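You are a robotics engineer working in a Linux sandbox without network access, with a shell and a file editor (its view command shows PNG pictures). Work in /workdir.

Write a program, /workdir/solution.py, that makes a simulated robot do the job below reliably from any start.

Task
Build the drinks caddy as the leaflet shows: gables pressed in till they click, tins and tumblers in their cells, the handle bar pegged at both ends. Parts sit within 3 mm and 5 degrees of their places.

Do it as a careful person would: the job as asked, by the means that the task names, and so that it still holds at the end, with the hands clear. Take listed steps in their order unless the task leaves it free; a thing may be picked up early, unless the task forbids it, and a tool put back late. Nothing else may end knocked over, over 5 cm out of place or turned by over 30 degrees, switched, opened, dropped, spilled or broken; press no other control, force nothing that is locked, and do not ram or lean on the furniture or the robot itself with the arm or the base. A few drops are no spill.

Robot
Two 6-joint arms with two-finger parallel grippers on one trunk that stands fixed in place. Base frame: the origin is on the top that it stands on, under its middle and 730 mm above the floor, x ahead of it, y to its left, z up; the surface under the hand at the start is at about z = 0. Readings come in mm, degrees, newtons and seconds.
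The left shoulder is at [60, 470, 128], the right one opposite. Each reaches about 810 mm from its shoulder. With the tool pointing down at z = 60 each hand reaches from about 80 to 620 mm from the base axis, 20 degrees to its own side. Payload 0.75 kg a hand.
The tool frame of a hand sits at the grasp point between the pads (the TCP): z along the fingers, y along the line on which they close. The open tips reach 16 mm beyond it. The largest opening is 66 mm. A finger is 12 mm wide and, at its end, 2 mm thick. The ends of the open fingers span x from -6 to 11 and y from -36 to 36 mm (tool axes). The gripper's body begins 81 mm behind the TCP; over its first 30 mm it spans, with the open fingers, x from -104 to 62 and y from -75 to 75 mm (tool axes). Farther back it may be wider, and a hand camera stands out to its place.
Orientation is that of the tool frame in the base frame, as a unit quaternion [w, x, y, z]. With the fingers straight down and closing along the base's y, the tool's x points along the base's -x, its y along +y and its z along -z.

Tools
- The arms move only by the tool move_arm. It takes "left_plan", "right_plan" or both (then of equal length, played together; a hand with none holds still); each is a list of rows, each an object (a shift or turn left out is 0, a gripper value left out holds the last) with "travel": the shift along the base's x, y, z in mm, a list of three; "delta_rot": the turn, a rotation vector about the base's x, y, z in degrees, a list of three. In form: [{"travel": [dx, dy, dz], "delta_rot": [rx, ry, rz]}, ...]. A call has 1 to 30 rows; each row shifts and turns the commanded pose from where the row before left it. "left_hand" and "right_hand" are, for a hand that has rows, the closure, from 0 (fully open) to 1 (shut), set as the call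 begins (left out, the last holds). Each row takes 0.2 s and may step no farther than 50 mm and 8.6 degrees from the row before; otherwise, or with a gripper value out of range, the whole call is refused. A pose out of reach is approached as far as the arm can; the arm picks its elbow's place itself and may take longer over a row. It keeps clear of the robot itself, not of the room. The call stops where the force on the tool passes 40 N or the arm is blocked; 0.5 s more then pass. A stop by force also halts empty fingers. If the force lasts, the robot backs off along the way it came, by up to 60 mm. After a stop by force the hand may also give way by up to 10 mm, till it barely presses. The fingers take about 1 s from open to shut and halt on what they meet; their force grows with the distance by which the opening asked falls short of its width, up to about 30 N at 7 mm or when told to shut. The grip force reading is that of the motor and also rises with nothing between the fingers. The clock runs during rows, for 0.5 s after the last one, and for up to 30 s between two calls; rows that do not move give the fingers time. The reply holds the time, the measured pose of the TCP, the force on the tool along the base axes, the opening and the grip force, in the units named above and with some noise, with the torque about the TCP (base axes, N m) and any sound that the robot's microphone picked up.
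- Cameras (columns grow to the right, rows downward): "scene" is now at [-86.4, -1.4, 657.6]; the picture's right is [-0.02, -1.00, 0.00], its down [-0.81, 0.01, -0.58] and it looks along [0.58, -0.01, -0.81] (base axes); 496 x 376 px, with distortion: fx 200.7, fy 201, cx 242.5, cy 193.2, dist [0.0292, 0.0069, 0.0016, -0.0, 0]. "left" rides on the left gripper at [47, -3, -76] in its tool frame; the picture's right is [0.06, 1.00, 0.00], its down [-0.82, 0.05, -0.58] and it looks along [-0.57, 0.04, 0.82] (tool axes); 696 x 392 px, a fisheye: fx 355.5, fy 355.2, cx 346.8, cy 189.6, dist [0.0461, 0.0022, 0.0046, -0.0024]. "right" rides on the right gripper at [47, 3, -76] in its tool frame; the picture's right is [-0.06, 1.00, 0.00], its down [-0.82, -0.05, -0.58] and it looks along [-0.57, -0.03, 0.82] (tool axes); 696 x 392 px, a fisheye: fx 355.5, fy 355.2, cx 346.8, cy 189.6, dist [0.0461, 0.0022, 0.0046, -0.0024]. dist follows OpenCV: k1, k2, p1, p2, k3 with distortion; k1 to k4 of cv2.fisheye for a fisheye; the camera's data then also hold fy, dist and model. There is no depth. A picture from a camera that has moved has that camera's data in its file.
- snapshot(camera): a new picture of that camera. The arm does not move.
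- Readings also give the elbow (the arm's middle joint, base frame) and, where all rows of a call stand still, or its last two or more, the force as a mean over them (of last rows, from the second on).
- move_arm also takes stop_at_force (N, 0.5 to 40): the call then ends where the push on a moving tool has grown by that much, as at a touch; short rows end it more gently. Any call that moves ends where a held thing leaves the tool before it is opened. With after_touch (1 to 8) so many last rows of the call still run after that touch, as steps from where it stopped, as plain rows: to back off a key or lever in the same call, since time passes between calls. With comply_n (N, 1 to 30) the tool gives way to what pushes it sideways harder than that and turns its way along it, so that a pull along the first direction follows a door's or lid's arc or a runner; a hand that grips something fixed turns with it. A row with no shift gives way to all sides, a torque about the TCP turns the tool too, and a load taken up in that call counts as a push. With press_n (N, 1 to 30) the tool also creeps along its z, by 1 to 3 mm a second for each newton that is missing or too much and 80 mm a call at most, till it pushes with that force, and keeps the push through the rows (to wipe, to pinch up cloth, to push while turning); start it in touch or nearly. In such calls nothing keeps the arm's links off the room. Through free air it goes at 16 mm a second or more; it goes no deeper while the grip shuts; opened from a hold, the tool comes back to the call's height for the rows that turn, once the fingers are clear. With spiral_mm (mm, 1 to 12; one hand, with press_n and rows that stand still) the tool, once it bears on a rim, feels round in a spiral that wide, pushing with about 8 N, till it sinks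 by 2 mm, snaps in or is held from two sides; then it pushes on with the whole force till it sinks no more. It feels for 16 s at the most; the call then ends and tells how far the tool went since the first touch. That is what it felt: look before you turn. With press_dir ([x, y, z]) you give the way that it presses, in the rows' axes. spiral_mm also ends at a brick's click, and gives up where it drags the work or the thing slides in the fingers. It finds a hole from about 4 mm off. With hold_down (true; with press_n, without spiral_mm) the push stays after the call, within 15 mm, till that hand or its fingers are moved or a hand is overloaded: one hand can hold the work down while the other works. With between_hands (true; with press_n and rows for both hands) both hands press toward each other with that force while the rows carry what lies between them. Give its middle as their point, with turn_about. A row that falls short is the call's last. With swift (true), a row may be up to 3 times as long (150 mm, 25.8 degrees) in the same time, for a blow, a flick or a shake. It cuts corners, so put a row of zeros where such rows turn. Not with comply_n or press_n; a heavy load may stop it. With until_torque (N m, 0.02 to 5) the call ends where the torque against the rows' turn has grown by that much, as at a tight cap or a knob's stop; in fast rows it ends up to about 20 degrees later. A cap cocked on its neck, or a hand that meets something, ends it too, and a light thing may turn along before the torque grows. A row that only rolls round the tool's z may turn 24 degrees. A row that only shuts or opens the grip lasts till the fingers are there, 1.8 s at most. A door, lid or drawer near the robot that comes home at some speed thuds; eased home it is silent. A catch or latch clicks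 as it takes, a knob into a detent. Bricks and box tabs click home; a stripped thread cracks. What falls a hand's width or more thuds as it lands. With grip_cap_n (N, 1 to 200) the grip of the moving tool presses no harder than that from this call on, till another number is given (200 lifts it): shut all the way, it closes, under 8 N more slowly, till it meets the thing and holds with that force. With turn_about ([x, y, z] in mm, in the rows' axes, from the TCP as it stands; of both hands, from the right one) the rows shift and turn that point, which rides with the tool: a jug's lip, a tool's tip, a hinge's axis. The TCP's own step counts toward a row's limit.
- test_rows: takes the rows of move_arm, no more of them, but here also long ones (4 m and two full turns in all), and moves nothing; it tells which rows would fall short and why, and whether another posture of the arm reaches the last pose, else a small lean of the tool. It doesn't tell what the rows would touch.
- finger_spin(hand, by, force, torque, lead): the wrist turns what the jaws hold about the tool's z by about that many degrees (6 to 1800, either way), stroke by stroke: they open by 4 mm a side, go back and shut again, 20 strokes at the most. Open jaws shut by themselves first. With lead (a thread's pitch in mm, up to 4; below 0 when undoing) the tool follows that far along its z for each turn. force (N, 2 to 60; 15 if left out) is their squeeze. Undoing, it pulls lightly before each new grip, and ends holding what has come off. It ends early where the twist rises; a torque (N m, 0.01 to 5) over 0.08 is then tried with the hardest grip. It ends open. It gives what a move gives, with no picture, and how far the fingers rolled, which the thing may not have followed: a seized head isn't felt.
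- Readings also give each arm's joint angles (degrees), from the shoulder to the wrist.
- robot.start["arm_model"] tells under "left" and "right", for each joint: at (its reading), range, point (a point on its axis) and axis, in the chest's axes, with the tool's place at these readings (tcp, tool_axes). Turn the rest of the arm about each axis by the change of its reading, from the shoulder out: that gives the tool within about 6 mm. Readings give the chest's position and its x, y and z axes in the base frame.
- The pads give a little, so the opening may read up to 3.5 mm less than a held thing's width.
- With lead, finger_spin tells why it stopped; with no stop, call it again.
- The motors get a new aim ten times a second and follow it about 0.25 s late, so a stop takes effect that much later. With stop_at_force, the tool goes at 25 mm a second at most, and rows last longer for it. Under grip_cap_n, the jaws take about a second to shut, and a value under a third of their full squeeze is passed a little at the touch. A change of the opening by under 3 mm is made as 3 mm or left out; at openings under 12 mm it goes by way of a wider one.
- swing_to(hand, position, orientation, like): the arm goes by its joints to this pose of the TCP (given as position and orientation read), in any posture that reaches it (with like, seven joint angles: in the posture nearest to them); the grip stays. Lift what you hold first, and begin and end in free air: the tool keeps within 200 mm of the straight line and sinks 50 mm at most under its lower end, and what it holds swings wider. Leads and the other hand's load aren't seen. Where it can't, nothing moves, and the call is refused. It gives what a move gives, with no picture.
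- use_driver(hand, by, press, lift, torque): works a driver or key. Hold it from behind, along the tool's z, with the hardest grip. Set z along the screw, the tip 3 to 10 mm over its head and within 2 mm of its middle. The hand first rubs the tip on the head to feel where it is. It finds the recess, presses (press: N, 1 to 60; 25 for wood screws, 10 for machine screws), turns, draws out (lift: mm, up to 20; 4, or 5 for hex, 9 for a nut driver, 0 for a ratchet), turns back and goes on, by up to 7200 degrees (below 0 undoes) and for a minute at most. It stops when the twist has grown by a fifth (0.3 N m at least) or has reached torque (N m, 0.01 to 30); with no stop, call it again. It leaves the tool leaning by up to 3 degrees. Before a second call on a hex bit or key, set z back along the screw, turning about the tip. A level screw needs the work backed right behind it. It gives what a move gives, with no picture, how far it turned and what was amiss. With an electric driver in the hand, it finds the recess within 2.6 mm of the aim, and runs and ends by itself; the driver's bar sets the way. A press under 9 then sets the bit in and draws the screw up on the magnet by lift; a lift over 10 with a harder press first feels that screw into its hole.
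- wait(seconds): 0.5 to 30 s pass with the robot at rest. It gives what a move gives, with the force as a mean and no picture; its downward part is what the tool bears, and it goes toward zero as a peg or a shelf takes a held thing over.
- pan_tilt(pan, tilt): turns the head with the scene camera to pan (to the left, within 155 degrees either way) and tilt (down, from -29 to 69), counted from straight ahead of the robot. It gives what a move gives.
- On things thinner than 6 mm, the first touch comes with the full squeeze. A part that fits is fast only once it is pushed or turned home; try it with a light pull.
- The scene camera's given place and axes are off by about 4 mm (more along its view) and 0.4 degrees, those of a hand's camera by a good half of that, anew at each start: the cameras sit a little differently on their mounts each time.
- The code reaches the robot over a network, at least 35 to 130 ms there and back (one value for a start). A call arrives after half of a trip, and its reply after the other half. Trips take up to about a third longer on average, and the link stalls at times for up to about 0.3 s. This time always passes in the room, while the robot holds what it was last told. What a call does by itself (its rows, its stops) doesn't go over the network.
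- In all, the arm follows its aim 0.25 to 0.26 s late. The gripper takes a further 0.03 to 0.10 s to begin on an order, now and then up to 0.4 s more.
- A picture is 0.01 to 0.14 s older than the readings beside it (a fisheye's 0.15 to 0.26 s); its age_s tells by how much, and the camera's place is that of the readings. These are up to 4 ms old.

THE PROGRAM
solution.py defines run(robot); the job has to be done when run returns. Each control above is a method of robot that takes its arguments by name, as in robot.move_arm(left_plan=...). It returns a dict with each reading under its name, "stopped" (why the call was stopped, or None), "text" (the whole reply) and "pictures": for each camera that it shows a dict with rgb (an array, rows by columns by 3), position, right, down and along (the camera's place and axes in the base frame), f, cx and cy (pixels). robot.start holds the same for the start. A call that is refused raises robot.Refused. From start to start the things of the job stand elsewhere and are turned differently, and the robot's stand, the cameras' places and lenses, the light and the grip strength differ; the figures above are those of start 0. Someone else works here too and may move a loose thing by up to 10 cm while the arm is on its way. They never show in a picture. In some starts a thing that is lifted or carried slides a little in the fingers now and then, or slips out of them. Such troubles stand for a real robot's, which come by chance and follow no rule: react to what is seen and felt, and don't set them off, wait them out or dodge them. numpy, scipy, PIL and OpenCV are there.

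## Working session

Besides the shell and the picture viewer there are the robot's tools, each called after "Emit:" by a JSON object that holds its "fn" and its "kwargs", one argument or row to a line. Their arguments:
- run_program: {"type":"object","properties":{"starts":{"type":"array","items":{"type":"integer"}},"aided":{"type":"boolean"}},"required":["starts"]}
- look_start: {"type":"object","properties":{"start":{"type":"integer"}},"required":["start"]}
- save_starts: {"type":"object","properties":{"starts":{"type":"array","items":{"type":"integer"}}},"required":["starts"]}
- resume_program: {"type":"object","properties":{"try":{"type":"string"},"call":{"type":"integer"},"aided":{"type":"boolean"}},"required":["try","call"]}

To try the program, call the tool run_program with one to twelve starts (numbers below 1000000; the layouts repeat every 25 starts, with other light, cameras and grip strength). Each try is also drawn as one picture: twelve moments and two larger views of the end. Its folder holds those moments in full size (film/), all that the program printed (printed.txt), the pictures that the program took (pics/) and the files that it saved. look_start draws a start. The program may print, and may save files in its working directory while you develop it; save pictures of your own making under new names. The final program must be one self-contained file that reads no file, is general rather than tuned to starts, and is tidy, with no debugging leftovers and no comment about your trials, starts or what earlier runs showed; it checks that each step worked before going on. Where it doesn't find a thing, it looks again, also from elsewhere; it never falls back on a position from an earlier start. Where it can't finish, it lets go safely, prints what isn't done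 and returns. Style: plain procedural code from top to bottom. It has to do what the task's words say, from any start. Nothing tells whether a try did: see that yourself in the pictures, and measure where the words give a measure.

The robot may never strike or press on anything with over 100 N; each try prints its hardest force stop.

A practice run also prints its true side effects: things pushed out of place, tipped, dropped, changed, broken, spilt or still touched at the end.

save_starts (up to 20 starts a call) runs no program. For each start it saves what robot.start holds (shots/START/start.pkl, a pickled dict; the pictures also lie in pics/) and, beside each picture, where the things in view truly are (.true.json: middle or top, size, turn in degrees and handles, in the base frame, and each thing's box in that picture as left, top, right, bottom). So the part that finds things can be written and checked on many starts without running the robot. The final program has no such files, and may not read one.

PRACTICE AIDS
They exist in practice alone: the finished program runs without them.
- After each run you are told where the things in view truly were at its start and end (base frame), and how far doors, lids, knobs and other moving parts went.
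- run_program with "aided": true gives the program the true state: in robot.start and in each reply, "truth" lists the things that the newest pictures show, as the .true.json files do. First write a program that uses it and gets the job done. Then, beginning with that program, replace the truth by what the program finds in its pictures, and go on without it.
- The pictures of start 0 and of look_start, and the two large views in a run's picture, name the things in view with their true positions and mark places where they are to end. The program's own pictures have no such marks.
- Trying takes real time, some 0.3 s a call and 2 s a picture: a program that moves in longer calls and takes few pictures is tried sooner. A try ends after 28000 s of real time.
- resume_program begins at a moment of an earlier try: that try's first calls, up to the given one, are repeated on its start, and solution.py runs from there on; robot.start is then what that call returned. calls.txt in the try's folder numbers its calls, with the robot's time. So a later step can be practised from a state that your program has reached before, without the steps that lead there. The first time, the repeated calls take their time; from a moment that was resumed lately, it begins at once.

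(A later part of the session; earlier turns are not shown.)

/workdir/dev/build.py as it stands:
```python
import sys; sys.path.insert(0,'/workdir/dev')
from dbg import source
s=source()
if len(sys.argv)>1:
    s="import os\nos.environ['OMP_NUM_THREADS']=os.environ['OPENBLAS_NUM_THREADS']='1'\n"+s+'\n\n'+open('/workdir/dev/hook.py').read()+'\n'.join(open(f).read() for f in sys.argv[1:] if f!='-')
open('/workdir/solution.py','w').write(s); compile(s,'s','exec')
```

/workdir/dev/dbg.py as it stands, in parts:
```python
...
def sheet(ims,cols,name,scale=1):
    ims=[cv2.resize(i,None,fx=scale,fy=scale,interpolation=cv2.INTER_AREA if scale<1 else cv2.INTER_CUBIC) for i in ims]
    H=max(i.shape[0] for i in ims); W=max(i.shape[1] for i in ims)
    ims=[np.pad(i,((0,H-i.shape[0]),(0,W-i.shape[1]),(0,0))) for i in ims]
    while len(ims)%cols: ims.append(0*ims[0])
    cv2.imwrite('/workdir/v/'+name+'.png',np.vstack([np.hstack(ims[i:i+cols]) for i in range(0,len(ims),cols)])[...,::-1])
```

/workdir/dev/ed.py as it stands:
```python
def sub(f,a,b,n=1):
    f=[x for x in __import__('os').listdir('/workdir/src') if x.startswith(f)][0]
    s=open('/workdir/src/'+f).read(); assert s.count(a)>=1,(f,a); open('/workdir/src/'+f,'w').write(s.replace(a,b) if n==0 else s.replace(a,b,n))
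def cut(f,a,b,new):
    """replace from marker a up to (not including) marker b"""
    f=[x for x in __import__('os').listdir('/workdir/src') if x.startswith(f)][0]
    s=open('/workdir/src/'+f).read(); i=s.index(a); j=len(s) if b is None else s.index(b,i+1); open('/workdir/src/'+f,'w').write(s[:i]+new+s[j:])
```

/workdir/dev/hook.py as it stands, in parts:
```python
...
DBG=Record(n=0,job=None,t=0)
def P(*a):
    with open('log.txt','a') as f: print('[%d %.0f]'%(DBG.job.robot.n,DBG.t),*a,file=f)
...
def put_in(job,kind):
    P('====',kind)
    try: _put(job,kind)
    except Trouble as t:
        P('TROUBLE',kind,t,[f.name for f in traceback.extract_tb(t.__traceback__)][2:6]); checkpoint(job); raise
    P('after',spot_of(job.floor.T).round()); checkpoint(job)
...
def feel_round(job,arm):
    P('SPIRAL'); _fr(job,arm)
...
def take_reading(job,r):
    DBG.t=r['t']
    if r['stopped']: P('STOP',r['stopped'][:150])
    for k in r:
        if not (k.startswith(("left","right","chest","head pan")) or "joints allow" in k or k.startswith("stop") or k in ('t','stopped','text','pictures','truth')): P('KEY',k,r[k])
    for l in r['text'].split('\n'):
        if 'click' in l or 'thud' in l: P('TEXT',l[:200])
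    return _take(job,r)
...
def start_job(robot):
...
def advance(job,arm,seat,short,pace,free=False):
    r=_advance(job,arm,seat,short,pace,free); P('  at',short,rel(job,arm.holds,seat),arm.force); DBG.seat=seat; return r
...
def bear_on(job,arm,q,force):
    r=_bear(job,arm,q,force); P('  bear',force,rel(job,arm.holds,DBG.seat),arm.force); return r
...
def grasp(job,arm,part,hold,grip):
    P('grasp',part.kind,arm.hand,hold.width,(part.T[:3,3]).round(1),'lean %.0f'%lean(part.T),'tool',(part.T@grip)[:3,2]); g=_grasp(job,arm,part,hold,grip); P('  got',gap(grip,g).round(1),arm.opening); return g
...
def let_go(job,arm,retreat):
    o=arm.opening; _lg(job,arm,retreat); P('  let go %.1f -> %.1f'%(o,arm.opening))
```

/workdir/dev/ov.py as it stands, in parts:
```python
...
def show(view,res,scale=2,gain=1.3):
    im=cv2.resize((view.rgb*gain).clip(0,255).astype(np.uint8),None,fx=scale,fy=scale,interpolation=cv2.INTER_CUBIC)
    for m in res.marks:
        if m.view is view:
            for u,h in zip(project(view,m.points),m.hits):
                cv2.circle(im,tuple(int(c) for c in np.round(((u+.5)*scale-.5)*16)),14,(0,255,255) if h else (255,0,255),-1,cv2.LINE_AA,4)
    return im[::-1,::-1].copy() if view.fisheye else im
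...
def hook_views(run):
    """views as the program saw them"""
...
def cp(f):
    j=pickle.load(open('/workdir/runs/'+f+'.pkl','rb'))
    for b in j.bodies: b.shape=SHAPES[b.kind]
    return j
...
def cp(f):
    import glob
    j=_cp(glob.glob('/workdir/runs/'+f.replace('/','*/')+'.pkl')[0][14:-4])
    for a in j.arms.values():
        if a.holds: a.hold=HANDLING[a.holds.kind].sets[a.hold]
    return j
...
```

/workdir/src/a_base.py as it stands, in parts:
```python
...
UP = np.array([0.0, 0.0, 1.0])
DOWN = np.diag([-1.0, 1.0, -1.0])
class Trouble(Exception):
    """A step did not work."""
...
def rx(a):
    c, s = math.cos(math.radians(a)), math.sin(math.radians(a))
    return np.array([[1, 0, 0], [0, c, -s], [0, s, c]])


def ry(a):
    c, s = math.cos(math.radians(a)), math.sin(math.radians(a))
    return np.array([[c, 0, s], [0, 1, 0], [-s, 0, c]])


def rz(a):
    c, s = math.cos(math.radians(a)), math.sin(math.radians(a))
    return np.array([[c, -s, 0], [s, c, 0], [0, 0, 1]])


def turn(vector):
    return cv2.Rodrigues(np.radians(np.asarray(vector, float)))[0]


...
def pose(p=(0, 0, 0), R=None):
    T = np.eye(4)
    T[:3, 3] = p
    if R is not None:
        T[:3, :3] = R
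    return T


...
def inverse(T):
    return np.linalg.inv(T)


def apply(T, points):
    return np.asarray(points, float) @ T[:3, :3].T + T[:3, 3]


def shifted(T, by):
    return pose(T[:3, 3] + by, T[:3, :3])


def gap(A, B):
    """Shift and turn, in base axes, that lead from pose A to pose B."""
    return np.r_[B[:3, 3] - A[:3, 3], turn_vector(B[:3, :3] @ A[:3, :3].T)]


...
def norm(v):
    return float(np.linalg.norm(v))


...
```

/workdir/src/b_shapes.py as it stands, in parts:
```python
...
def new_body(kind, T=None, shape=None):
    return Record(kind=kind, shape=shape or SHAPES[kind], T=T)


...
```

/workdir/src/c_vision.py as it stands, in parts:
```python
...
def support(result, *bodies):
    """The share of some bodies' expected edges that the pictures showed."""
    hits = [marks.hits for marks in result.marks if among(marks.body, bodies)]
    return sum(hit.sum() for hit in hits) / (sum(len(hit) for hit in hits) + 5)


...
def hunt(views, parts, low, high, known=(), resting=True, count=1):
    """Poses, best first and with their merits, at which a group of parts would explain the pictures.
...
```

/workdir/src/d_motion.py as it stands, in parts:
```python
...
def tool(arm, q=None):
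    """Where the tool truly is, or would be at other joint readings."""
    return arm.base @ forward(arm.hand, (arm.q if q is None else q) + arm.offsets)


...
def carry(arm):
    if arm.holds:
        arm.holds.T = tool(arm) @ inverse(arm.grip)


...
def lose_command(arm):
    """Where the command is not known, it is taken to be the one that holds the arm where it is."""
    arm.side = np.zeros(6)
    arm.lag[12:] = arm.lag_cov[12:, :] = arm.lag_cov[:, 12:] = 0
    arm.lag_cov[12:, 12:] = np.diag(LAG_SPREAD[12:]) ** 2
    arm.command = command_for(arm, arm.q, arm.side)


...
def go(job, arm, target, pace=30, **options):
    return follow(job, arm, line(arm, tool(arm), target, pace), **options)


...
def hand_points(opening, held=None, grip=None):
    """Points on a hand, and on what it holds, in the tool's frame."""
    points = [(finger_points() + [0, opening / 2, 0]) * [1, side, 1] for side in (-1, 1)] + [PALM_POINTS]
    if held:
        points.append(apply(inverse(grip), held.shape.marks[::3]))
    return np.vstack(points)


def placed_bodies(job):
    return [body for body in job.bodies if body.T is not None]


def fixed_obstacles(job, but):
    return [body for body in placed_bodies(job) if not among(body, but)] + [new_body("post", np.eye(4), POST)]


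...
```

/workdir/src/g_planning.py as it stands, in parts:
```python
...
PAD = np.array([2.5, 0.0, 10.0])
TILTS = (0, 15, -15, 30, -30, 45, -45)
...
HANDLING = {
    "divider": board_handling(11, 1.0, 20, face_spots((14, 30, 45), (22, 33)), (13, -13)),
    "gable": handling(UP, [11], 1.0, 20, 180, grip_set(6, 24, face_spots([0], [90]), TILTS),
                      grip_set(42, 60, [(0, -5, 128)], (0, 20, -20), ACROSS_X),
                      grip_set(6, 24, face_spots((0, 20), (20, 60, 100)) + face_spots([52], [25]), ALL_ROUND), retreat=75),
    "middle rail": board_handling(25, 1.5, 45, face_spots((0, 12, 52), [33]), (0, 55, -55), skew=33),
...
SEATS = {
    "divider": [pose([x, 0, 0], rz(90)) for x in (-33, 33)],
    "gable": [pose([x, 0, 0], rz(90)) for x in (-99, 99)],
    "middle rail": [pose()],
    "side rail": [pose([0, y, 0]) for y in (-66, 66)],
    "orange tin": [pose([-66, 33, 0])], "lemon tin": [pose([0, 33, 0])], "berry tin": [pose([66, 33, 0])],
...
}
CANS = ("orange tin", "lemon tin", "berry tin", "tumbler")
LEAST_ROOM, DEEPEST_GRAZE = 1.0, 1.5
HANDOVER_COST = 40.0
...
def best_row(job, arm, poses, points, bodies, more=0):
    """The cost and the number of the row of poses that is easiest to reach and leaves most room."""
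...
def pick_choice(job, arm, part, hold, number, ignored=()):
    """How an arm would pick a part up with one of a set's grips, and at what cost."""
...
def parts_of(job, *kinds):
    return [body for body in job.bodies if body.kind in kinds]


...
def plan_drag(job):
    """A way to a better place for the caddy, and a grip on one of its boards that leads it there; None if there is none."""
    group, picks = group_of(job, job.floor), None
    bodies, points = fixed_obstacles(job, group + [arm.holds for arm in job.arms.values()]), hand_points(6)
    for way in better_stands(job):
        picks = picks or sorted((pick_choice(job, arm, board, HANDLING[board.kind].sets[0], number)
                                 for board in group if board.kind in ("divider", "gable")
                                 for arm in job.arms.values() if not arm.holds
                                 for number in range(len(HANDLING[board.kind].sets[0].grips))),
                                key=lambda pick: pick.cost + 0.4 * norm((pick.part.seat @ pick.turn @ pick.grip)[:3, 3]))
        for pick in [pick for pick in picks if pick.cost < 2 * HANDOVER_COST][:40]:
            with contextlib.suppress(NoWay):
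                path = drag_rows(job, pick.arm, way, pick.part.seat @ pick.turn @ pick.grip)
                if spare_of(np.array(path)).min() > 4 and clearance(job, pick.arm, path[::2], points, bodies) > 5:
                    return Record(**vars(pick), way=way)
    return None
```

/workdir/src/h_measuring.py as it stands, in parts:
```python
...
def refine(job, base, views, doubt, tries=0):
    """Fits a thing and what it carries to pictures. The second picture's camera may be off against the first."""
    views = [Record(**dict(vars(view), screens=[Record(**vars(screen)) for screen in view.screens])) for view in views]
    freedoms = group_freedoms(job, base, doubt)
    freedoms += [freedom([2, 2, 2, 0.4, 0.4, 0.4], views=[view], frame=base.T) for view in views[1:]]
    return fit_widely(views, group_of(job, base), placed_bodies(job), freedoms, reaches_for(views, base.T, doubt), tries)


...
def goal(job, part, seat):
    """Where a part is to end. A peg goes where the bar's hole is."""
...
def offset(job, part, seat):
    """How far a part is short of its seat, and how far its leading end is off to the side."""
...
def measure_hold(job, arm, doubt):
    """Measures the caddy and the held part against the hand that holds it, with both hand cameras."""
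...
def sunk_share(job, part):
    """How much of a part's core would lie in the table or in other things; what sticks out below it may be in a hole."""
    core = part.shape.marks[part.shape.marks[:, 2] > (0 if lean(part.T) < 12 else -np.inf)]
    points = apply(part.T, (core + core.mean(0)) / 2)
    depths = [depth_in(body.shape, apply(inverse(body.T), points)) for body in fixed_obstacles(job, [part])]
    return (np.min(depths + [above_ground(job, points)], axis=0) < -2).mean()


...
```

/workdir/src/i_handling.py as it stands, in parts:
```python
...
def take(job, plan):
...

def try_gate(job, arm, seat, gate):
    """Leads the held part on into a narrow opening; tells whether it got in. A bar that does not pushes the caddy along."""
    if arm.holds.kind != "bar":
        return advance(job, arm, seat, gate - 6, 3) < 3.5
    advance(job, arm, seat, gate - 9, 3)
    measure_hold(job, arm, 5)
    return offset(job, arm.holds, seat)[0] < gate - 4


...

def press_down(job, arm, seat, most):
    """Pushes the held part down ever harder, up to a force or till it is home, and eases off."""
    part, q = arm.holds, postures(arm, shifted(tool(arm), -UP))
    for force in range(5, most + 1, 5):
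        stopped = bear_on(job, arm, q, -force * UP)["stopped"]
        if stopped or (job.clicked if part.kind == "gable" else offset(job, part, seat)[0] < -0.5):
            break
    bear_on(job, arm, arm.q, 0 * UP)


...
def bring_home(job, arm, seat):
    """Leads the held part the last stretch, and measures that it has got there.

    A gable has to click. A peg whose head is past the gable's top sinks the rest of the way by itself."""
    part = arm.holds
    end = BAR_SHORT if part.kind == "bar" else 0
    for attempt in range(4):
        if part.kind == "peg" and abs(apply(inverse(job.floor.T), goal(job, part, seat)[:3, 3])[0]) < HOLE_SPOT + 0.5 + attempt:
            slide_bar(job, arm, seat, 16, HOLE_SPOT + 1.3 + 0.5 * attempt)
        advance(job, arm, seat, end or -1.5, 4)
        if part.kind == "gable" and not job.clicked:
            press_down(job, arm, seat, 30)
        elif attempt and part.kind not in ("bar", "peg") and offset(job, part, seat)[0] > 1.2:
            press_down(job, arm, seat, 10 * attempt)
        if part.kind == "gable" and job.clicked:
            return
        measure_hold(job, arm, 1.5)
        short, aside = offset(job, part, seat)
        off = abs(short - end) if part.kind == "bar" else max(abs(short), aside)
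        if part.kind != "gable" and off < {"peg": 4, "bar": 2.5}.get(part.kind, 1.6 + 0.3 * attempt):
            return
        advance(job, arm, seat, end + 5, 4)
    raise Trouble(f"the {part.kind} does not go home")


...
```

```bash
cd /workdir && cat > /tmp/a.py <<'E'
import sys; sys.path.insert(0,'/workdir/dev')
from ov import *
V=hook_views('/workdir/runs/046_start143')
sel=[v for v in V if v.call in (329,330,335,336)]
print([(v.call,v.camera) for v in sel])
def im(v): 
    a=v.rgb.clip(0,255).astype(np.uint8); return a[::-1,::-1].copy() if v.fisheye else a
sheet([im(v) for v in sel],2,'a')
E
python /tmp/a.py; ./tl 043_start140 "==== side rail" 0 45 | cut -c1-160 | grep -v " fit "
```

```text
[(329, 'right'), (330, 'left'), (335, 'right'), (336, 'left')]
[261 521] ==== side rail
[261 521] plan (right, 14) 0.1s
[265 529] grasp side rail right 6 [195.5 -252.8 10 ] lean 1 tool [-0 -0.01 -1 ]
[270 537] got [0.1 -0 -0.6 -0 -0.1 0 ] 4.9
[280 559] held moved [1.1 -0.2 2.3 0 0.2 0.2] floor [0.5 0.6 0.5] 
[281 561] at 66 [-0.7 -0.8 65.3 -0.2 -0.1 -0.1] [-0.4 -0.4 -1.6]
[282 563] at 33 [1.4 -0.8 34.8 0.1 -0.4 -0.1] [0.9 1.9 3.5]
[284 563] held moved [0.1 0.1 0.9 -0.1 0.4 -0.1] floor [0.2 0.3 -0.3] 
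[285 565] at 29.5 [0.8 -0 29.7 0 -0.1 -0.1] [-5.5 -12.5 -2.4]
[286 566] at 27 [0.1 -0.3 27.1 -0 0.1 0.1] [2.1 3 4.5]
[287 568] at 19 [-0.3 -0.2 21.3 -0 0.1 0.1] [0 -0.7 3.9]
[288 570] at -1.5 [0.1 -0.2 8.9 0.1 -0.3 0.2] [0.2 -1.4 17.5]
[290 570] held moved [0.2 0 -0.4 -0.1 2.6 -0.1] floor [0.5 0.7 0.1] 
[291 573] at 5 [-0.5 0.1 9 0 -0.4 0.1] [-6.2 -13.4 1.8]
[292 574] at -1.5 [-0.4 -0.1 8.2 0.1 -0.6 0.1] [-1.2 0.1 17 ]
[293 577] bear [-0 -0 -5] [-0.3 -0.1 7.6 0.2 -0.8 -0 ] [-2.9 -5.2 7.3]
[294 580] bear [-0 -0 -10] [0.1 -0.1 7 0.3 -1.1 -0 ] [4.6 8.6 18.9]
[295 582] bear [0 0 0] [0.1 -0 6.6 0.5 -1.1 0.1] [1.8 3.8 4.8]
[297 582] held moved [0.6 -0 -0.2 -0.1 1.6 0 ] floor [0.2 0.3 -0.1] 
[298 584] at 5 [-0.6 -0.1 6.8 0.1 -0.1 -0 ] [-5.8 -14.4 0.6]
[299 586] at -1.5 [-0.4 -0.3 6.2 -0.1 -0.5 0 ] [2.8 2.7 17.4]
[300 589] bear [-0 -0 -5] [-0.3 -0.4 5.5 0 -0.9 0 ] [5.6 9.5 15 ]
[301 591] bear [-0 -0 -10] [0 -0.2 4.9 -0 -0.9 0 ] [-1.5 -4.7 11.6]
[302 594] bear [0 0 0] [0.1 -0.1 4.5 0 -0.9 0 ] [-0.3 1.1 4.2]
[304 594] held moved [0.1 0 -0.7 0.1 1.3 -0 ] floor [0.4 0 -0 ] 
[305 596] at 5 [-0.6 0.2 5.1 0.1 -0.4 -0 ] [-6 -11.6 -2.9]
[306 598] at -1.5 [0 0 4.9 0.2 -0.5 0 ] [-4 -7.2 8.3]
[307 600] bear [-0 -0 -5] [0.3 0.1 4.5 0.4 -0.6 0 ] [-1.2 0.7 9 ]
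[308 603] bear [-0 -0 -10] [0.4 0.1 3.5 0.4 -0.6 0 ] [-0.6 -0.4 12.4]
[309 606] bear [0 0 0] [0.4 0.1 3.2 0.4 -0.5 0 ] [-2.9 -6.4 2.3]
[311 606] held moved [0.2 -0 -0.1 0.1 1.1 0.1] floor [0.1 0.8 0.2] 
[312 608] at 5 [-0.7 -0.3 3 0.2 -0.3 0 ] [-3.6 -9 -1.2]
[313 611] at 70 [-1.5 -0.5 63.1 -0.2 0.6 -0.1] [-0.4 -3.8 -9.2]
[313 611] TROUBLE side rail the side rail does not go home [set_in, bring_home]
[313 611] ==== side rail
```

View /workdir/v/a.png

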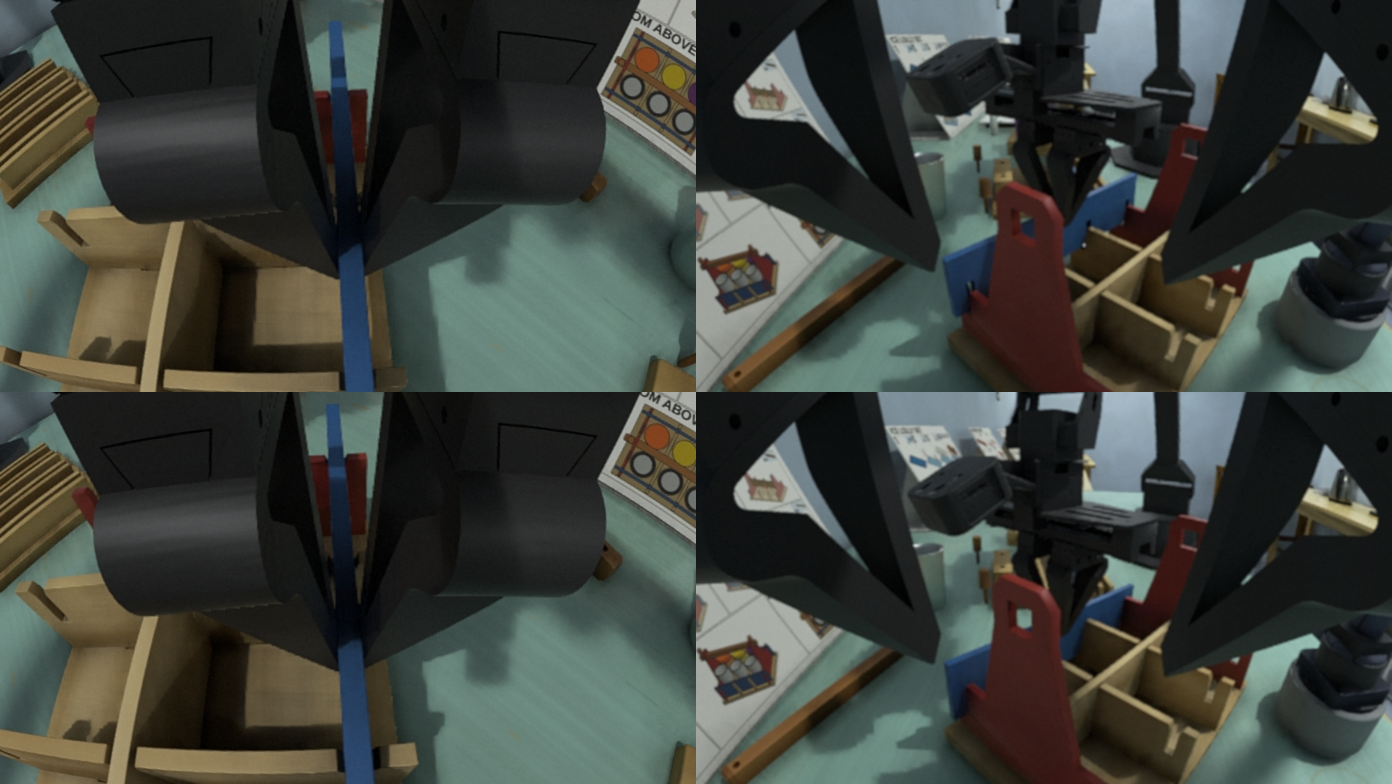

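```bash
cd /workdir && cat > dev/x_jam.py <<'E'
def ends(job,part,seat):
    T=inverse(goal(job,part,seat))@part.T; return apply(T,[[-99,0,0],[99,0,0]])[:,2].round(1)
def bring_home(job,arm,seat):
    part=arm.holds
    advance(job,arm,seat,-1.5,4); measure_hold(job,arm,1.5); e=ends(job,part,seat); P('ends',e)
    for attempt in range(4):
        if e.max()<2: return
        side=1 if e[1]>e[0] else -1
        hold=arm.hold; g=arm.grip; bear_on(job,arm,arm.q,0*UP)
        let_go(job,arm,30)
        grips=[pose([side*x,0,33],ry(t)@DOWN@rz(f))@pose(-PAD) for x in (55,66,75) for t in TILTS for f in (0,180)]
        rows=np.array([[part.T@G@pose(-30*UP),part.T@G,shifted(part.T@G,-e.max()*UP)] for G in grips])
        more=np.array([-0.5*abs(G[0,3])+0.3*norm(gap(G,g)[3:]) for G in grips])
        cost,row=best_row(job,arm,rows,hand_points(14),fixed_obstacles(job,[part]),more); P('regrip',cost,grips[row][:3,3],grips[row][:3,2])
        go(job,arm,rows[row][0],10)
        arm.grip=grasp(job,arm,part,hold,grips[row]); arm.holds=part; carry(arm)
        measure_hold(job,arm,2); P('ends',ends(job,part,seat))
        advance(job,arm,seat,-1.5,4); measure_hold(job,arm,2); e=ends(job,part,seat); P('ends',e)
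        if e.max()>2:
            press_down(job,arm,seat,15); measure_hold(job,arm,2); e=ends(job,part,seat); P('ends',e)
    raise Trouble('x')
def run(robot):
  try:
    job=start_job(robot); put_in(job,'side rail'); put_in(job,'side rail')
  except Exception as e: P(traceback.format_exc()); print('FAILED',repr(e)[:100])
E
python dev/build.py dev/x_jam.py
```

```text
(no output)
```

Emit:
{"fn": "resume_program", "kwargs": {
  "try": "046_start143",
  "call": 307
}}

```text
start 143: the program ran to its end; ended at 814 s after 64 calls; force stops 0; side effects: none; picture: runs/048_start143/film.png
truly, at the start (base frame, mm): caddy floor middle [285.0, -4.0, 6.0], turned -105.0 degrees; divider middle [161.0, 245.0, 41.0], turned -82.0 degrees; side rail middle [212.0, -321.0, 35.0], turned -79.0 degrees; handle peg middle [361.0, -225.0, 26.0], turned -160.0 degrees; divider middle [168.0, 201.0, 41.0], turned -82.0 degrees; side rail middle [256.0, -312.0, 35.0], turned -79.0 degrees; handle peg middle [410.0, -381.0, 26.0], turned 9.0 degrees; middle rail middle [300.0, -304.0, 35.0], turned -79.0 degrees; handle bar middle [466.0, -4.0, 8.0], turned 71.0 degrees; orange powder tin middle [468.0, 270.0, 44.0], turned -121.0 degrees; steel tumbler middle [438.0, -212.0, 42.0], turned -10.0 degrees; lemon powder tin middle [382.0, 218.0, 44.0], turned -91.0 degrees; steel tumbler middle [573.0, -303.0, 42.0], turned -16.0 degrees; berry powder tin middle [318.0, 341.0, 44.0], turned 46.0 degrees; steel tumbler middle [595.0, -401.0, 42.0], turned -132.0 degrees; gable middle [148.0, 334.0, 89.0], turned -82.0 degrees
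truly, at the end (base frame, mm): caddy floor middle [204.0, -18.0, 6.0], turned -131.0 degrees; divider middle [183.0, -42.0, 32.0], turned 49.0 degrees; side rail middle [254.0, -61.0, 37.0], turned -131.0 degrees; divider middle [226.0, 8.0, 32.0], turned 49.0 degrees; side rail middle [155.0, 26.0, 37.0], turned -131.0 degrees; handle peg middle [410.0, -381.0, 26.0], turned 9.0 degrees; middle rail middle [205.0, -17.0, 37.0], turned 49.0 degrees; handle bar middle [466.0, -4.0, 8.0], turned 71.0 degrees; orange powder tin middle [468.0, 270.0, 44.0], turned -121.0 degrees; steel tumbler middle [438.0, -212.0, 42.0], turned -10.0 degrees; lemon powder tin middle [382.0, 218.0, 44.0], turned -91.0 degrees; steel tumbler middle [573.0, -303.0, 42.0], turned -16.0 degrees; berry powder tin middle [318.0, 341.0, 44.0], turned 46.0 degrees; steel tumbler middle [595.0, -401.0, 42.0], turned -132.0 degrees; gable middle [269.0, 58.0, 80.0], turned 49.0 degrees; gable middle [139.0, -93.0, 80.0], turned 49.0 degrees
```

```bash
cd /workdir && grep -v " fit " runs/048_start143/log.txt | cut -c1-170 | head -80
```

```text
[0 0] ==== side rail
[0 0] plan ('right', 14) 0.1s
[4 716] grasp side rail right 6 [ 209.7 -317.6    9.8] lean 1 tool [ 0.01  0.   -1.  ]
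[9 724]   got [ 0.7 -0.  -0.5 -0.  -0.1  0. ] 4.9
[19 745]   held moved [ 1.6  0.1 -1.5  0.8 -0.5  0.1] floor [0.4 0.7 0.4] 
[20 746]   at 66 [-0.3  0.8 66.7 -0.2  0.1 -0. ] [0.4 1.5 3.6]
[21 749]   at 33 [ 0.  -0.7 32.7 -0.1  0.2  0.2] [0.3 1.4 3.4]
[23 749]   held moved [-0.1  0.   0.3 -0.   0.2  0. ] floor [0.2 0.3 0.1] 
[24 750]   at 29.5 [ 0.3 -0.8 29.7 -0.  -0.   0.1] [0.7 0.2 3.5]
[25 751]   at 27 [ 0.4 -0.5 27.2  0.  -0.1  0.1] [1.3 1.1 3.3]
[26 753]   at 19 [-0.3 -0.2 19.2 -0.  -0.  -0.1] [2.1 1.7 3.5]
[27 756]   at -1.5 [ 0.5  0.1  0.2 -0.1 -0.   0.2] [ 0.4  1.2 10.8]
[29 756]   held moved [ 0.3  0.   0.6 -0.1  0.1 -0.1] floor [-0.1  0.5  0.4] 
[29 756] ends [-0.8 -0.2]
[31 760]   let go 4.8 -> 17.8
[32 760] after [204. -15.  49.]
[32 760] checkpoint 339
[32 760] ==== side rail
[32 760] plan ('right', 15) 0.0s
[36 766] grasp side rail right 6 [ 253.5 -309.1    9.3] lean 0 tool [ 0.  0. -1.]
[41 775]   got [ 0.1 -0.   0.4  0.   0.   0. ] 5.2
[51 798]   held moved [ 1.7  0.  -2.6  0.2  0.1  0.1] floor [ 0.6  0.4 -0.4] 
[52 800]   at 66 [-0.2 -0.5 66.7 -0.2 -0.2 -0.1] [1.4 2.9 3.8]
[53 802]   at 33 [-0.2 -0.1 34.2 -0.1 -0.   0.2] [0.4 2.  3.5]
[55 802]   held moved [-0.   0.  -0.  -0.1 -0.2  0.1] floor [-0.5 -0.1  0.5] 
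[56 805]   at 29.5 [ 0.3 -0.2 29.2  0.1 -0.  -0.1] [0.2 3.3 3.5]
[57 806]   at 27 [ 0.1 -0.3 26.7 -0.   0.2  0.1] [ 0.3 -1.2  2.4]
[58 808]   at 19 [ 0.4 -0.2 19.3  0.   0.1  0.2] [0.1 2.3 3.4]
[59 810]   at -1.5 [ 0.  -0.1  0.   0.1  0.   0. ] [2.4 4.8 9.5]
[61 810]   held moved [-0.1  0.1 -0.1  0.3 -0.   0. ] floor [0.2 0.3 0. ] 
[61 810] ends [0.3 0. ]
[63 814]   let go 5.1 -> 18.1
[64 814] after [204. -15.  49.]
[64 814] checkpoint 371
```

```bash
cd /workdir && python - <<'E'
s=open('dev/x_jam.py').read()
s=s.replace("job=start_job(robot); put_in(job,'side rail'); put_in(job,'side rail')","""job=start_job(robot); take_reading(job,robot.start); arm=job.arms['right']
    for a in job.arms.values(): lose_command(a)
    part=min(parts_of(job,'side rail'),key=lambda b:b.T[0,3]); seat=min(SEATS['side rail'],key=lambda T:norm((job.floor.T@T-tool(arm))[:3,3]))
    part.T=job.floor.T@seat@pose(14*UP); part.base=None; arm.holds=part; arm.hold=HANDLING['side rail'].sets[0]; arm.grip=inverse(part.T)@tool(arm); DBG.seat=seat
    measure_hold(job,arm,7); bring_home(job,arm,seat)""").replace("advance(job,arm,seat,-1.5,4); measure_hold(job,arm,1.5); e=","measure_hold(job,arm,1.5); e=")
open('dev/x_jam.py','w').write(s)
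E
python dev/build.py dev/x_jam.py
```

```text
(no output)
```

Emit:
{"fn": "resume_program", "kwargs": {
  "try": "046_start143",
  "call": 336
}}

```text
start 143: the program ran to its end; ended at 757 s after 2 calls; force stops 0; side effects: none; picture: runs/049_start143/film.png
truly, at the start (base frame, mm): caddy floor middle [285.0, -4.0, 6.0], turned -105.0 degrees; divider middle [161.0, 245.0, 41.0], turned -82.0 degrees; side rail middle [212.0, -321.0, 35.0], turned -79.0 degrees; handle peg middle [361.0, -225.0, 26.0], turned -160.0 degrees; divider middle [168.0, 201.0, 41.0], turned -82.0 degrees; side rail middle [256.0, -312.0, 35.0], turned -79.0 degrees; handle peg middle [410.0, -381.0, 26.0], turned 9.0 degrees; middle rail middle [300.0, -304.0, 35.0], turned -79.0 degrees; handle bar middle [466.0, -4.0, 8.0], turned 71.0 degrees; orange powder tin middle [468.0, 270.0, 44.0], turned -121.0 degrees; steel tumbler middle [438.0, -212.0, 42.0], turned -10.0 degrees; lemon powder tin middle [382.0, 218.0, 44.0], turned -91.0 degrees; steel tumbler middle [573.0, -303.0, 42.0], turned -16.0 degrees; berry powder tin middle [318.0, 341.0, 44.0], turned 46.0 degrees; steel tumbler middle [595.0, -401.0, 42.0], turned -132.0 degrees; gable middle [148.0, 334.0, 89.0], turned -82.0 degrees
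truly, at the end (base frame, mm): caddy floor middle [204.0, -18.0, 6.0], turned -131.0 degrees; divider middle [183.0, -43.0, 32.0], turned 49.0 degrees; side rail middle [211.0, -322.0, 35.0], turned -79.0 degrees; handle peg middle [361.0, -225.0, 26.0], turned -160.0 degrees; divider middle [227.0, 7.0, 32.0], turned 49.0 degrees; side rail middle [256.0, -313.0, 35.0], turned -79.0 degrees; middle rail middle [205.0, -17.0, 37.0], turned 49.0 degrees; handle bar middle [466.0, -4.0, 8.0], turned 71.0 degrees; steel tumbler middle [438.0, -212.0, 42.0], turned -10.0 degrees; lemon powder tin middle [382.0, 218.0, 44.0], turned -91.0 degrees; steel tumbler middle [573.0, -303.0, 42.0], turned -16.0 degrees; berry powder tin middle [318.0, 341.0, 44.0], turned 46.0 degrees; steel tumbler middle [595.0, -401.0, 42.0], turned -132.0 degrees; gable middle [270.0, 57.0, 80.0], turned 48.0 degrees; gable middle [139.0, -93.0, 80.0], turned 49.0 degrees; slotted stand middle [158.0, 270.0, 15.0], turned -81.0 degrees
FAILED Trouble('the side rail does not show in the fingers')
```

```bash
cd /workdir && grep -v " fit " runs/049_start143/log.txt | cut -c1-170 | head -80
```

```text
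[0 756] KEY taken 
[0 756] KEY arm_model {'left': {'at': [51.62, 15.84, 0.0, 67.92, 0.05, 97.04, 51.57], 'range': [[-175.0, 175.0], [-104.0, 70.0], [0.0, 0.0], [2.0, 178.0], [-175.0, 175.0]
[2 756] Traceback (most recent call last):
  File "solution.py", line 2955, in run
    measure_hold(job,arm,7); bring_home(job,arm,seat)
    ~~~~~~~~~~~~^^^^^^^^^^^
  File "solution.py", line 2892, in measure_hold
    g=arm.grip; f=job.floor.T; r=_mh(job,arm,doubt); P('  held moved',gap(g,arm.grip).round(1),'floor',gap(f,job.floor.T).round(1)[:3],true_state(job,arm.holds)); return 
                                 ~~~^^^^^^^^^^^^^^^
  File "solution.py", line 2135, in measure_hold
    raise Trouble(f"the {part.kind} does not show in the fingers")
<run_path>.Trouble: the side rail does not show in the fingers
```

```bash
cd /workdir && python - <<'E'
import glob,re,collections
C=collections.Counter(); N=collections.Counter(); att=collections.defaultdict(list)
for f in sorted(glob.glob('runs/04[0-6]_*/log.txt')):
    kind=None; L=open(f).read().split('\n')
    for i,l in enumerate(L):
        if '==== ' in l: kind=l.split('==== ')[1]; N[kind]+=1
        if 'SPIRAL' in l:
            nxt=[x for x in L[i+1:] if '  at ' in x][:1]
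            C[kind, nxt and nxt[0].split('  at ')[1].split()[0]]+=1
        if kind and 'rail' in kind and '  at 19 ' in l:
            v=re.findall(r'-?[\d.]+',l.split('  at 19 ')[1]); 
            nx=[x for x in L[i+1:] if '  at ' in x][0]; w=re.findall(r'-?[\d.]+',nx.split('  at ')[1])
            att[kind].append((float(v[2]),float(v[0]),float(v[1]),float(v[8]),float(w[0]),float(w[3]),f[5:17]))
print(C); print(N)
for k,a in att.items():
    print(k,len(a)); print([x for x in a if x[0]>20.3 or x[5]>2.5])
E
```

```text
Counter({('divider', '-1.5'): 19, ('gable', '-1.5'): 15, ('gable', '19'): 3, ('divider', '19'): 2, ('side rail', '33'): 1})
Counter({'tumbler': 165, 'peg': 123, 'side rail': 117, 'gable': 115, 'divider': 108, 'bar': 59, 'berry tin': 58, 'orange tin': 55, 'middle rail': 53, 'lemon tin': 47})
middle rail 49
[(20.4, 1.0, -0.3, 4.2, -1.5, -0.3, '041_start115'), (20.6, 0.3, 0.3, 3.3, -1.5, 0.2, '041_start116'), (20.9, 1.1, 0.2, 4.2, -1.5, 0.2, '041_start119'), (20.6, 0.5, -0.9, 1.3, -1.5, 2.0, '043_start138'), (20.8, 0.4, 0.5, 0.0, -1.5, 0.3, '045_start137'), (20.6, -0.2, -0.7, 3.0, -1.5, 0.4, '046_start137')]
side rail 97
[(20.6, -0.7, -0.7, 5.5, -1.5, 0.1, '041_start100'), (21.3, -0.1, -0.3, 5.2, -1.5, -0.2, '041_start115'), (21.3, 0.3, 0.5, 6.2, -1.5, 15.4, '041_start116'), (20.5, 0.8, -0.2, 6.0, -1.5, 0.8, '042_start110'), (20.5, 0.0, 0.8, 2.8, -1.5, -0.0, '042_start112'), (20.7, -0.2, 0.8, 4.0, -1.5, 0.4, '042_start114'), (20.4, 0.0, -0.1, 3.9, -1.5, 0.1, '042_start118'), (20.5, 0.4, -0.4, 2.7, -1.5, -0.2, '042_start119'), (20.6, 0.7, 0.5, 3.4, -1.5, 1.9, '042_start119'), (20.4, 0.3, 0.6, 4.9, -1.5, 0.0, '042_start122'), (20.9, 0.2, -0.3, 5.9, -1.5, 2.5, '042_start131'), (21.3, 0.4, 0.7, 5.3, -1.5, 0.9, '042_start131'), (21.8, 0.7, -0.6, 4.9, -1.5, 0.8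, '042_start133'), (20.8, 0.3, -0.0, 4.7, -1.5, 0.2, '042_start141'), (21.3, -0.4, -0.0, 3.8, -1.5, 0.8, '042_start141'), (20.7, -0.3, -0.1, 0.8, -1.5, -0.6, '043_start125'), (22.1, 0.6, 0.5, 4.8, -1.5, 1.1, '043_start127'), (21.1, -0.1, 0.4, 7.7, -1.5, 0.1, '043_start136'), (21.3, -0.3, -0.2, 3.9, -1.5, 8.9, '043_start140'), (20.7, 0.2, -0.3, 3.8, -1.5, -0.1, '043_start142'), (21.1, 0.7, 0.4, 6.0, -1.5, -0.3, '043_start145'), (20.7, -0.0, -0.5, 4.7, -1.5, -0.1, '045_start130'), (21.0, 0.1, 0.6, 3.7, -1.5, 0.1, '045_start135'), (21.2, -0.1, -0.2, 3.1, -1.5, 0.2, '046_start137'), (21.4, -0.1, 0.6, -2.0, -1.5, -0.0, '046_start137'), (20.1, -0.6, -0.3, 6.7, -1.5, 14.1, '046_start143'), (24.3, 0.2, 0.2, 12.2, 33.0, 31.7, '046_start143'), (24.2, -0.7, 0.6, 16.9, 33.0, 24.4, '046_start143'), (24.7, -0.1, 2.4, 21.0, 33.0, 27.5, '046_start143'), (21.0, 1.6, 0.1, 2.0, -1.5, 17.2, '046_start143'), (21.4, -0.8, -0.5, 6.2, -1.5, 13.4, '046_start147'), (21.2, -0.1, -0.3, 6.4, -1.5, 0.7, '046_start149')]
```

```bash
cd /workdir && for r in 046_start147 041_start116; do grep -v " fit " runs/$r/log.txt | grep -B3 -A16 -E "at -1.5 \[ *-?[0-9.]+ +-?[0-9.]+ +1[3-5]\.[0-9] " | head -24 | sed -E 's/ +/ /g' | cut -c1-120; echo; done
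```

```text
[303 579] at 29.5 [ 0.5 -0.9 29.7 -0.2 -0.1 0.4] [-1.1 -3.4 0.6]
[304 580] at 27 [-0.5 -0.3 26.7 -0.1 0.1 0. ] [0.3 2.6 3.9]
[305 582] at 19 [-0.8 -0.5 21.4 0. 0.1 -0.1] [-0.4 2.5 6.2]
[306 584] at -1.5 [-1.3 -1.7 13.4 -0.4 0.8 -0.2] [ 0.6 2.7 20.9]
[308 584] held moved [-1.1 0. -0.3 -0.5 -2.6 0.4] floor [0. 1.1 0. ] 
[309 586] at 5 [-0.1 -1. 13.1 -0.1 0.5 -0.3] [ -5.1 -15. 6.6]
[310 588] at -1.5 [-0.8 -1.5 12.7 -0.3 0.6 -0.3] [-0.8 0.2 20.3]
[311 591] bear [-0. -0. -5.] [-0.8 -1.6 12.2 -0.3 0.7 -0.4] [-0.7 -2. 9. ]
[312 594] bear [ -0. -0. -10.] [-1. -1.4 11.6 -0.4 0.6 -0.5] [-0.1 1.6 16.2]
[313 596] bear [0. 0. 0.] [-0.9 -1.3 11.3 -0.4 0.4 -0.6] [0.2 1.2 6.2]
[315 596] held moved [-0.8 -0. 0.1 0.2 -2.5 -0.1] floor [-0. 1.1 0.2] 
[316 599] at 5 [ 0. -0.7 11. 0.1 0.3 -0.2] [ -7. -18.6 3.2]
[317 601] at -1.5 [-0.1 -0.9 10.5 -0.2 0.5 -0.2] [ 1.2 3.3 20.6]
[318 603] bear [-0. -0. -5.] [-0.1 -1.1 10.1 -0.2 0.5 -0.2] [ 0.3 1.5 12.2]
[319 606] bear [ -0. -0. -10.] [-0.1 -1.1 9.7 -0.3 0.5 -0.3] [-1.5 -5. 14.8]
[320 609] bear [ -0. -0. -15.] [ 0. -0.9 9. -0.3 0.6 -0.4] [ 3.5 10.9 24.5]
[321 611] bear [ -0. -0. -20.] [-0.2 -1. 8.4 -0.5 0.5 -0.5] [ 1.1 5.9 25.8]
[322 614] bear [0. 0. 0.] [-0.3 -1. 7.8 -0.5 0.4 -0.5] [1.1 3.5 5.6]
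[324 614] held moved [-0.3 -0. -0.1 0.1 -1.8 -0.2] floor [ 0.4 0.4 -0.1] 
[325 616] at 5 [ 0.6 -1. 7.9 0.1 0.3 -0.1] [ -6.5 -18.2 1. ]

[264 501] at 29.5 [-1.2 0.2 28.4 0. 0.4 0.1] [-0.1 -0.8 2.7]
[265 502] at 27 [-0.2 0. 26.9 0.1 0.1 -0.3] [0.7 1.6 3.1]
[266 504] at 19 [ 0.3 0.5 21.3 0.1 -0.2 0.1] [ 0.1 -0.1 6.2]
[267 506] at -1.5 [ 4.1 0. 15.4 -0.2 -1.8 -0.2] [-2.5 -6.8 17.5]
[269 506] held moved [ 2.4 -0. -1.5 -0.2 1.1 0.3] floor [0. 1.4 0.3] 
[270 511] at 5 [-0.4 0.4 4.6 0.2 -0. -0.2] [ -3.5 -12. -1.4]
[271 512] at -1.5 [-0.2 0.4 1. 0.1 -0.1 -0.3] [ 0.4 -2.1 4.7]
[273 512] held moved [-1.3 0.1 0.1 -0.3 -0.3 -0.4] floor [-0.1 1.1 -0. ] 
[276 520] after [286. 61. -88.]
[276 520] checkpoint 276
[276 520] ==== side rail
[276 520] plan ('right', 42) 0.1s
[281 531] grasp side rail right 6 [ 111.4 -156.2 7.5] lean 1 tool [-0.03 -0.25 -0.97]
[286 539] got [ 0.3 -0. -0.8 -0. -0.1 -0. ] 5.2
[296 558] held moved [ 2.8 -0. -3.6 -0.1 -0.4 -0. ] floor [ 0.2 -0.2 -0.4] 
[297 559] at 66 [ 1.1 -1.7 58.3 -0.3 -0.7 0.2] [10.8 18.4 3.2]
[298 561] at 33 [-0.1 0.8 32.9 -0.1 -0. -0.1] [11.3 19.2 1.1]
[300 561] held moved [ 0.1 0.1 0.2 0.4 -0. 0.1] floor [0.2 0.2 0.2] 
[301 564] at 29.5 [ 0. 0.2 32.7 -0.1 -0. -0.1] [ 6.1 9.9 -1.8]
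[302 565] at 27 [-0.2 -0.2 25.9 0.1 0. 0. ] [ 1.6 2.6 -3.4]
```

```bash
cd /workdir && cat > /tmp/e.py <<'E'
import sys; sys.path.insert(0,'/workdir/dev')
from ed import *
cut('i_','def try_gate','def press_down','''def try_gate(job, arm, seat, gate, attempt):
    """Leads the held part on into a narrow opening; tells whether all of it got in.

    The arm does not feel it when the bar pushes the caddy along, or a rail catches at one end and swings."""
    part, way = arm.holds, HANDLING[arm.holds.kind].way
    if part.kind not in ("bar", *RAILS):
        return advance(job, arm, seat, gate - 6, 3) < 3.5
    advance(job, arm, seat, gate - (9 if part.kind == "bar" else 8 + attempt / 2), 3)
    measure_hold(job, arm, 5 if part.kind == "bar" else 3)
    behind = (apply(inverse(goal(job, part, seat)) @ part.T, part.shape.corners) - part.shape.corners) @ way
    return behind.max() < gate - (4 if part.kind == "bar" else 5)


def pass_gate(job, arm, seat, gate):
    """Brings the held part through a narrow opening: it is measured before it, and drawn back where it meets the rim."""
    rules = HANDLING[arm.holds.kind]
    free, across = gate == rules.gates[0], np.cross(rules.way, [0, 1, 0])
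    for attempt in range(7):
        advance(job, arm, seat, gate + 8, 8, free and not attempt)
        measure_hold(job, arm, 1.5)
        aimed = seat @ pose((attempt > 2) * turn(90 * attempt * rules.way) @ across)
        for beyond in (4.5, 2, 5, 2, 5, 2):
            advance(job, arm, aimed, gate + beyond, 3, free)
            if beyond == 2 and offset(job, arm.holds, aimed)[1] < rules.slack:
                break
        if try_gate(job, arm, aimed, gate, attempt):
            return
        if attempt % 2 and arm.holds.kind in PLATES:
            feel_round(job, arm)
            if offset(job, arm.holds, seat)[0] < gate - 3:
                return
    raise Trouble(f"the {arm.holds.kind} does not go in")


def check_slant(job, arm):
    """A side rail that sticks aslant would wedge under a push far from its higher end; it is taken anew near that end."""
    def height(pick):
        return apply(rail.T @ pick.turn @ pick.grip, PAD)[2]

    rail, hold = arm.holds, arm.hold
    if abs(rail.T[2, 0]) * 99 - rail.T[2, 0] * apply(arm.grip, PAD)[0] > 3.5:
        let_go(job, arm, 45)
        picks = [pick_choice(job, arm, rail, hold, number) for number in range(len(hold.grips))]
        take(job, min(picks, key=lambda pick: pick.cost - 20 * height(pick)))
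        raise Trouble(f"the {rail.kind} sticks aslant")


''')
sub('i_','''            return
        advance(job, arm, seat, end + 5, 4)
''','''            return
        if part.kind == "side rail":
            check_slant(job, arm)
        advance(job, arm, seat, end + 5, 4)
''')
sub('i_','''        advance(job, arm, seat, end or -1.5, 4)
        if part.kind == "gable" and not job.clicked:''','''        if part.kind != "side rail" or attempt or advance(job, arm, seat, 7, 4) < 4:
            advance(job, arm, seat, end or -1.5, 4)
        if part.kind == "gable" and not job.clicked:''')
sub('g_','''CANS = ("orange tin", "lemon tin", "berry tin", "tumbler")
''','''PLATES, RAILS = ("divider", "gable"), ("middle rail", "side rail")
CANS = ("orange tin", "lemon tin", "berry tin", "tumbler")
''')
sub('g_','''board.kind in ("divider", "gable")''','''board.kind in PLATES''')
E
python /tmp/e.py; python dev/lint.py; cat dev/ed.py; cat > /tmp/a.py <<'E'
import sys; sys.path.insert(0,'/workdir/dev')
from ov import *
import time
V=hook_views('/workdir/runs/046_start146'); job=cp('046_start146/cp_262'); job.failed_picks=[]
part=[b for b in parts_of(job,'side rail') if b.T is None][0]
rack=job.racks[1]
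true=rack.T@pose([0,-97,33],rx(-74))
ims=[]
for calls in [(264,266),(279,281),(301,303)]:
    views=[v for v in V if v.call in calls]
    spot=np.array([225,-295,25.]); radius=25+norm(part.shape.high-part.shape.low)/2
    low, high = [*(spot[:2] - radius), 0], [*(spot[:2] + radius), 20 + radius]
    part.T=None; known=placed_bodies(job); t=time.time()
    H=hunt(views,[new_body(part.kind,np.eye(4))],low,high,known,resting=False,count=3)
    for T,m in H+[(true,0)]:
        part.T=T; part.base=None; refine(job,part,views,4,tries=3); r=refine(job,part,views,2)
        L=inverse(rack.T)@T; M=inverse(rack.T)@part.T
        print(calls,round(m,2),apply(L,25*UP).round(),L[:3,2].round(2),'->',apply(M,25*UP).round(),M[:3,2].round(2),'sup %.2f firm %.2f sunk %.2f'%(support(r,part),r.firmness,sunk_share(job,part)))
    print(time.time()-t)
    ims+=[show(v,r,1) for v in [m.view for m in r.marks]]
sheet(ims[:4],2,'a')
E
python /tmp/a.py
```

```text
unused ['FINGER', 'FINGERTIP', 'RIM_SECTION', 'angle']
long 
dups []
def sub(f,a,b,n=1):
    f=[x for x in __import__('os').listdir('/workdir/src') if x.startswith(f)][0]
    s=open('/workdir/src/'+f).read(); assert s.count(a)>=1,(f,a); open('/workdir/src/'+f,'w').write(s.replace(a,b) if n==0 else s.replace(a,b,n))
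def cut(f,a,b,new):
    """replace from marker a up to (not including) marker b"""
    f=[x for x in __import__('os').listdir('/workdir/src') if x.startswith(f)][0]
    s=open('/workdir/src/'+f).read(); i=s.index(a); j=len(s) if b is None else s.index(b,i+1); open('/workdir/src/'+f,'w').write(s[:i]+new+s[j:])
(264, 266) 0.29 [ -3. -57.  62.] [-0.11  0.74  0.67] -> [ -3. -57.  57.] [-0.08  0.76  0.65] sup 0.38 firm 0.12 sunk 0.00
(264, 266) 0.26 [  3. -65.  63.] [ 0.32 -0.69 -0.64] -> [  0. -63.  68.] [ 0.32 -0.7  -0.64] sup 0.18 firm 0.03 sunk 0.00
(264, 266) 0.26 [-124.  -81.  -16.] [ 0.69 -0.43 -0.59] -> [-126.  -83.  -15.] [ 0.69 -0.43 -0.58] sup 0.12 firm 0.03 sunk 0.58
(264, 266) 0 [  0. -73.  40.] [0.   0.96 0.28] -> [  1. -68.  35.] [0.   0.96 0.27] sup 0.93 firm 0.85 sunk 0.00
3.6258599758148193
(279, 281) 0.33 [ -1. -71.  39.] [ 0.08 -0.85 -0.52] -> [  1. -70.  37.] [ 0.   -0.89 -0.46] sup 0.49 firm 0.10 sunk 0.00
(279, 281) 0.25 [ 14. -51. 134.] [ 0.77 -0.15 -0.62] -> [ 14. -53. 133.] [ 0.77 -0.2  -0.61] sup 0.18 firm 0.01 sunk 0.00
(279, 281) 0.25 [-127.  -70.  -27.] [ 0.75  0.46 -0.48] -> [-127.  -74.  -29.] [ 0.74  0.46 -0.49] sup 0.14 firm 0.02 sunk 0.72
(279, 281) 0 [  0. -73.  40.] [0.   0.96 0.28] -> [  1. -69.  34.] [0.   0.96 0.27] sup 0.92 firm 0.86 sunk 0.00
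3.35215425491333
(301, 303) 0.26 [ -2. -50.  40.] [-0.01 -0.59 -0.81] -> [  1. -52.  39.] [-0.   -0.56 -0.83] sup 0.34 firm 0.10 sunk 0.20
(301, 303) 0.26 [-22. -94. 120.] [0.69 0.03 0.72] -> [-21. -97. 118.] [ 0.71 -0.03  0.71] sup 0.17 firm 0.06 sunk 0.00
(301, 303) 0.22 [-47. -79.  45.] [ 0.22 -0.38 -0.9 ] -> [-55. -82.  47.] [ 0.23 -0.37 -0.9 ] sup 0.17 firm 0.02 sunk 0.00
(301, 303) 0 [  0. -73.  40.] [0.   0.96 0.28] -> [  1. -69.  33.] [0.   0.96 0.27] sup 0.92 firm 0.83 sunk 0.00
3.199799060821533
```

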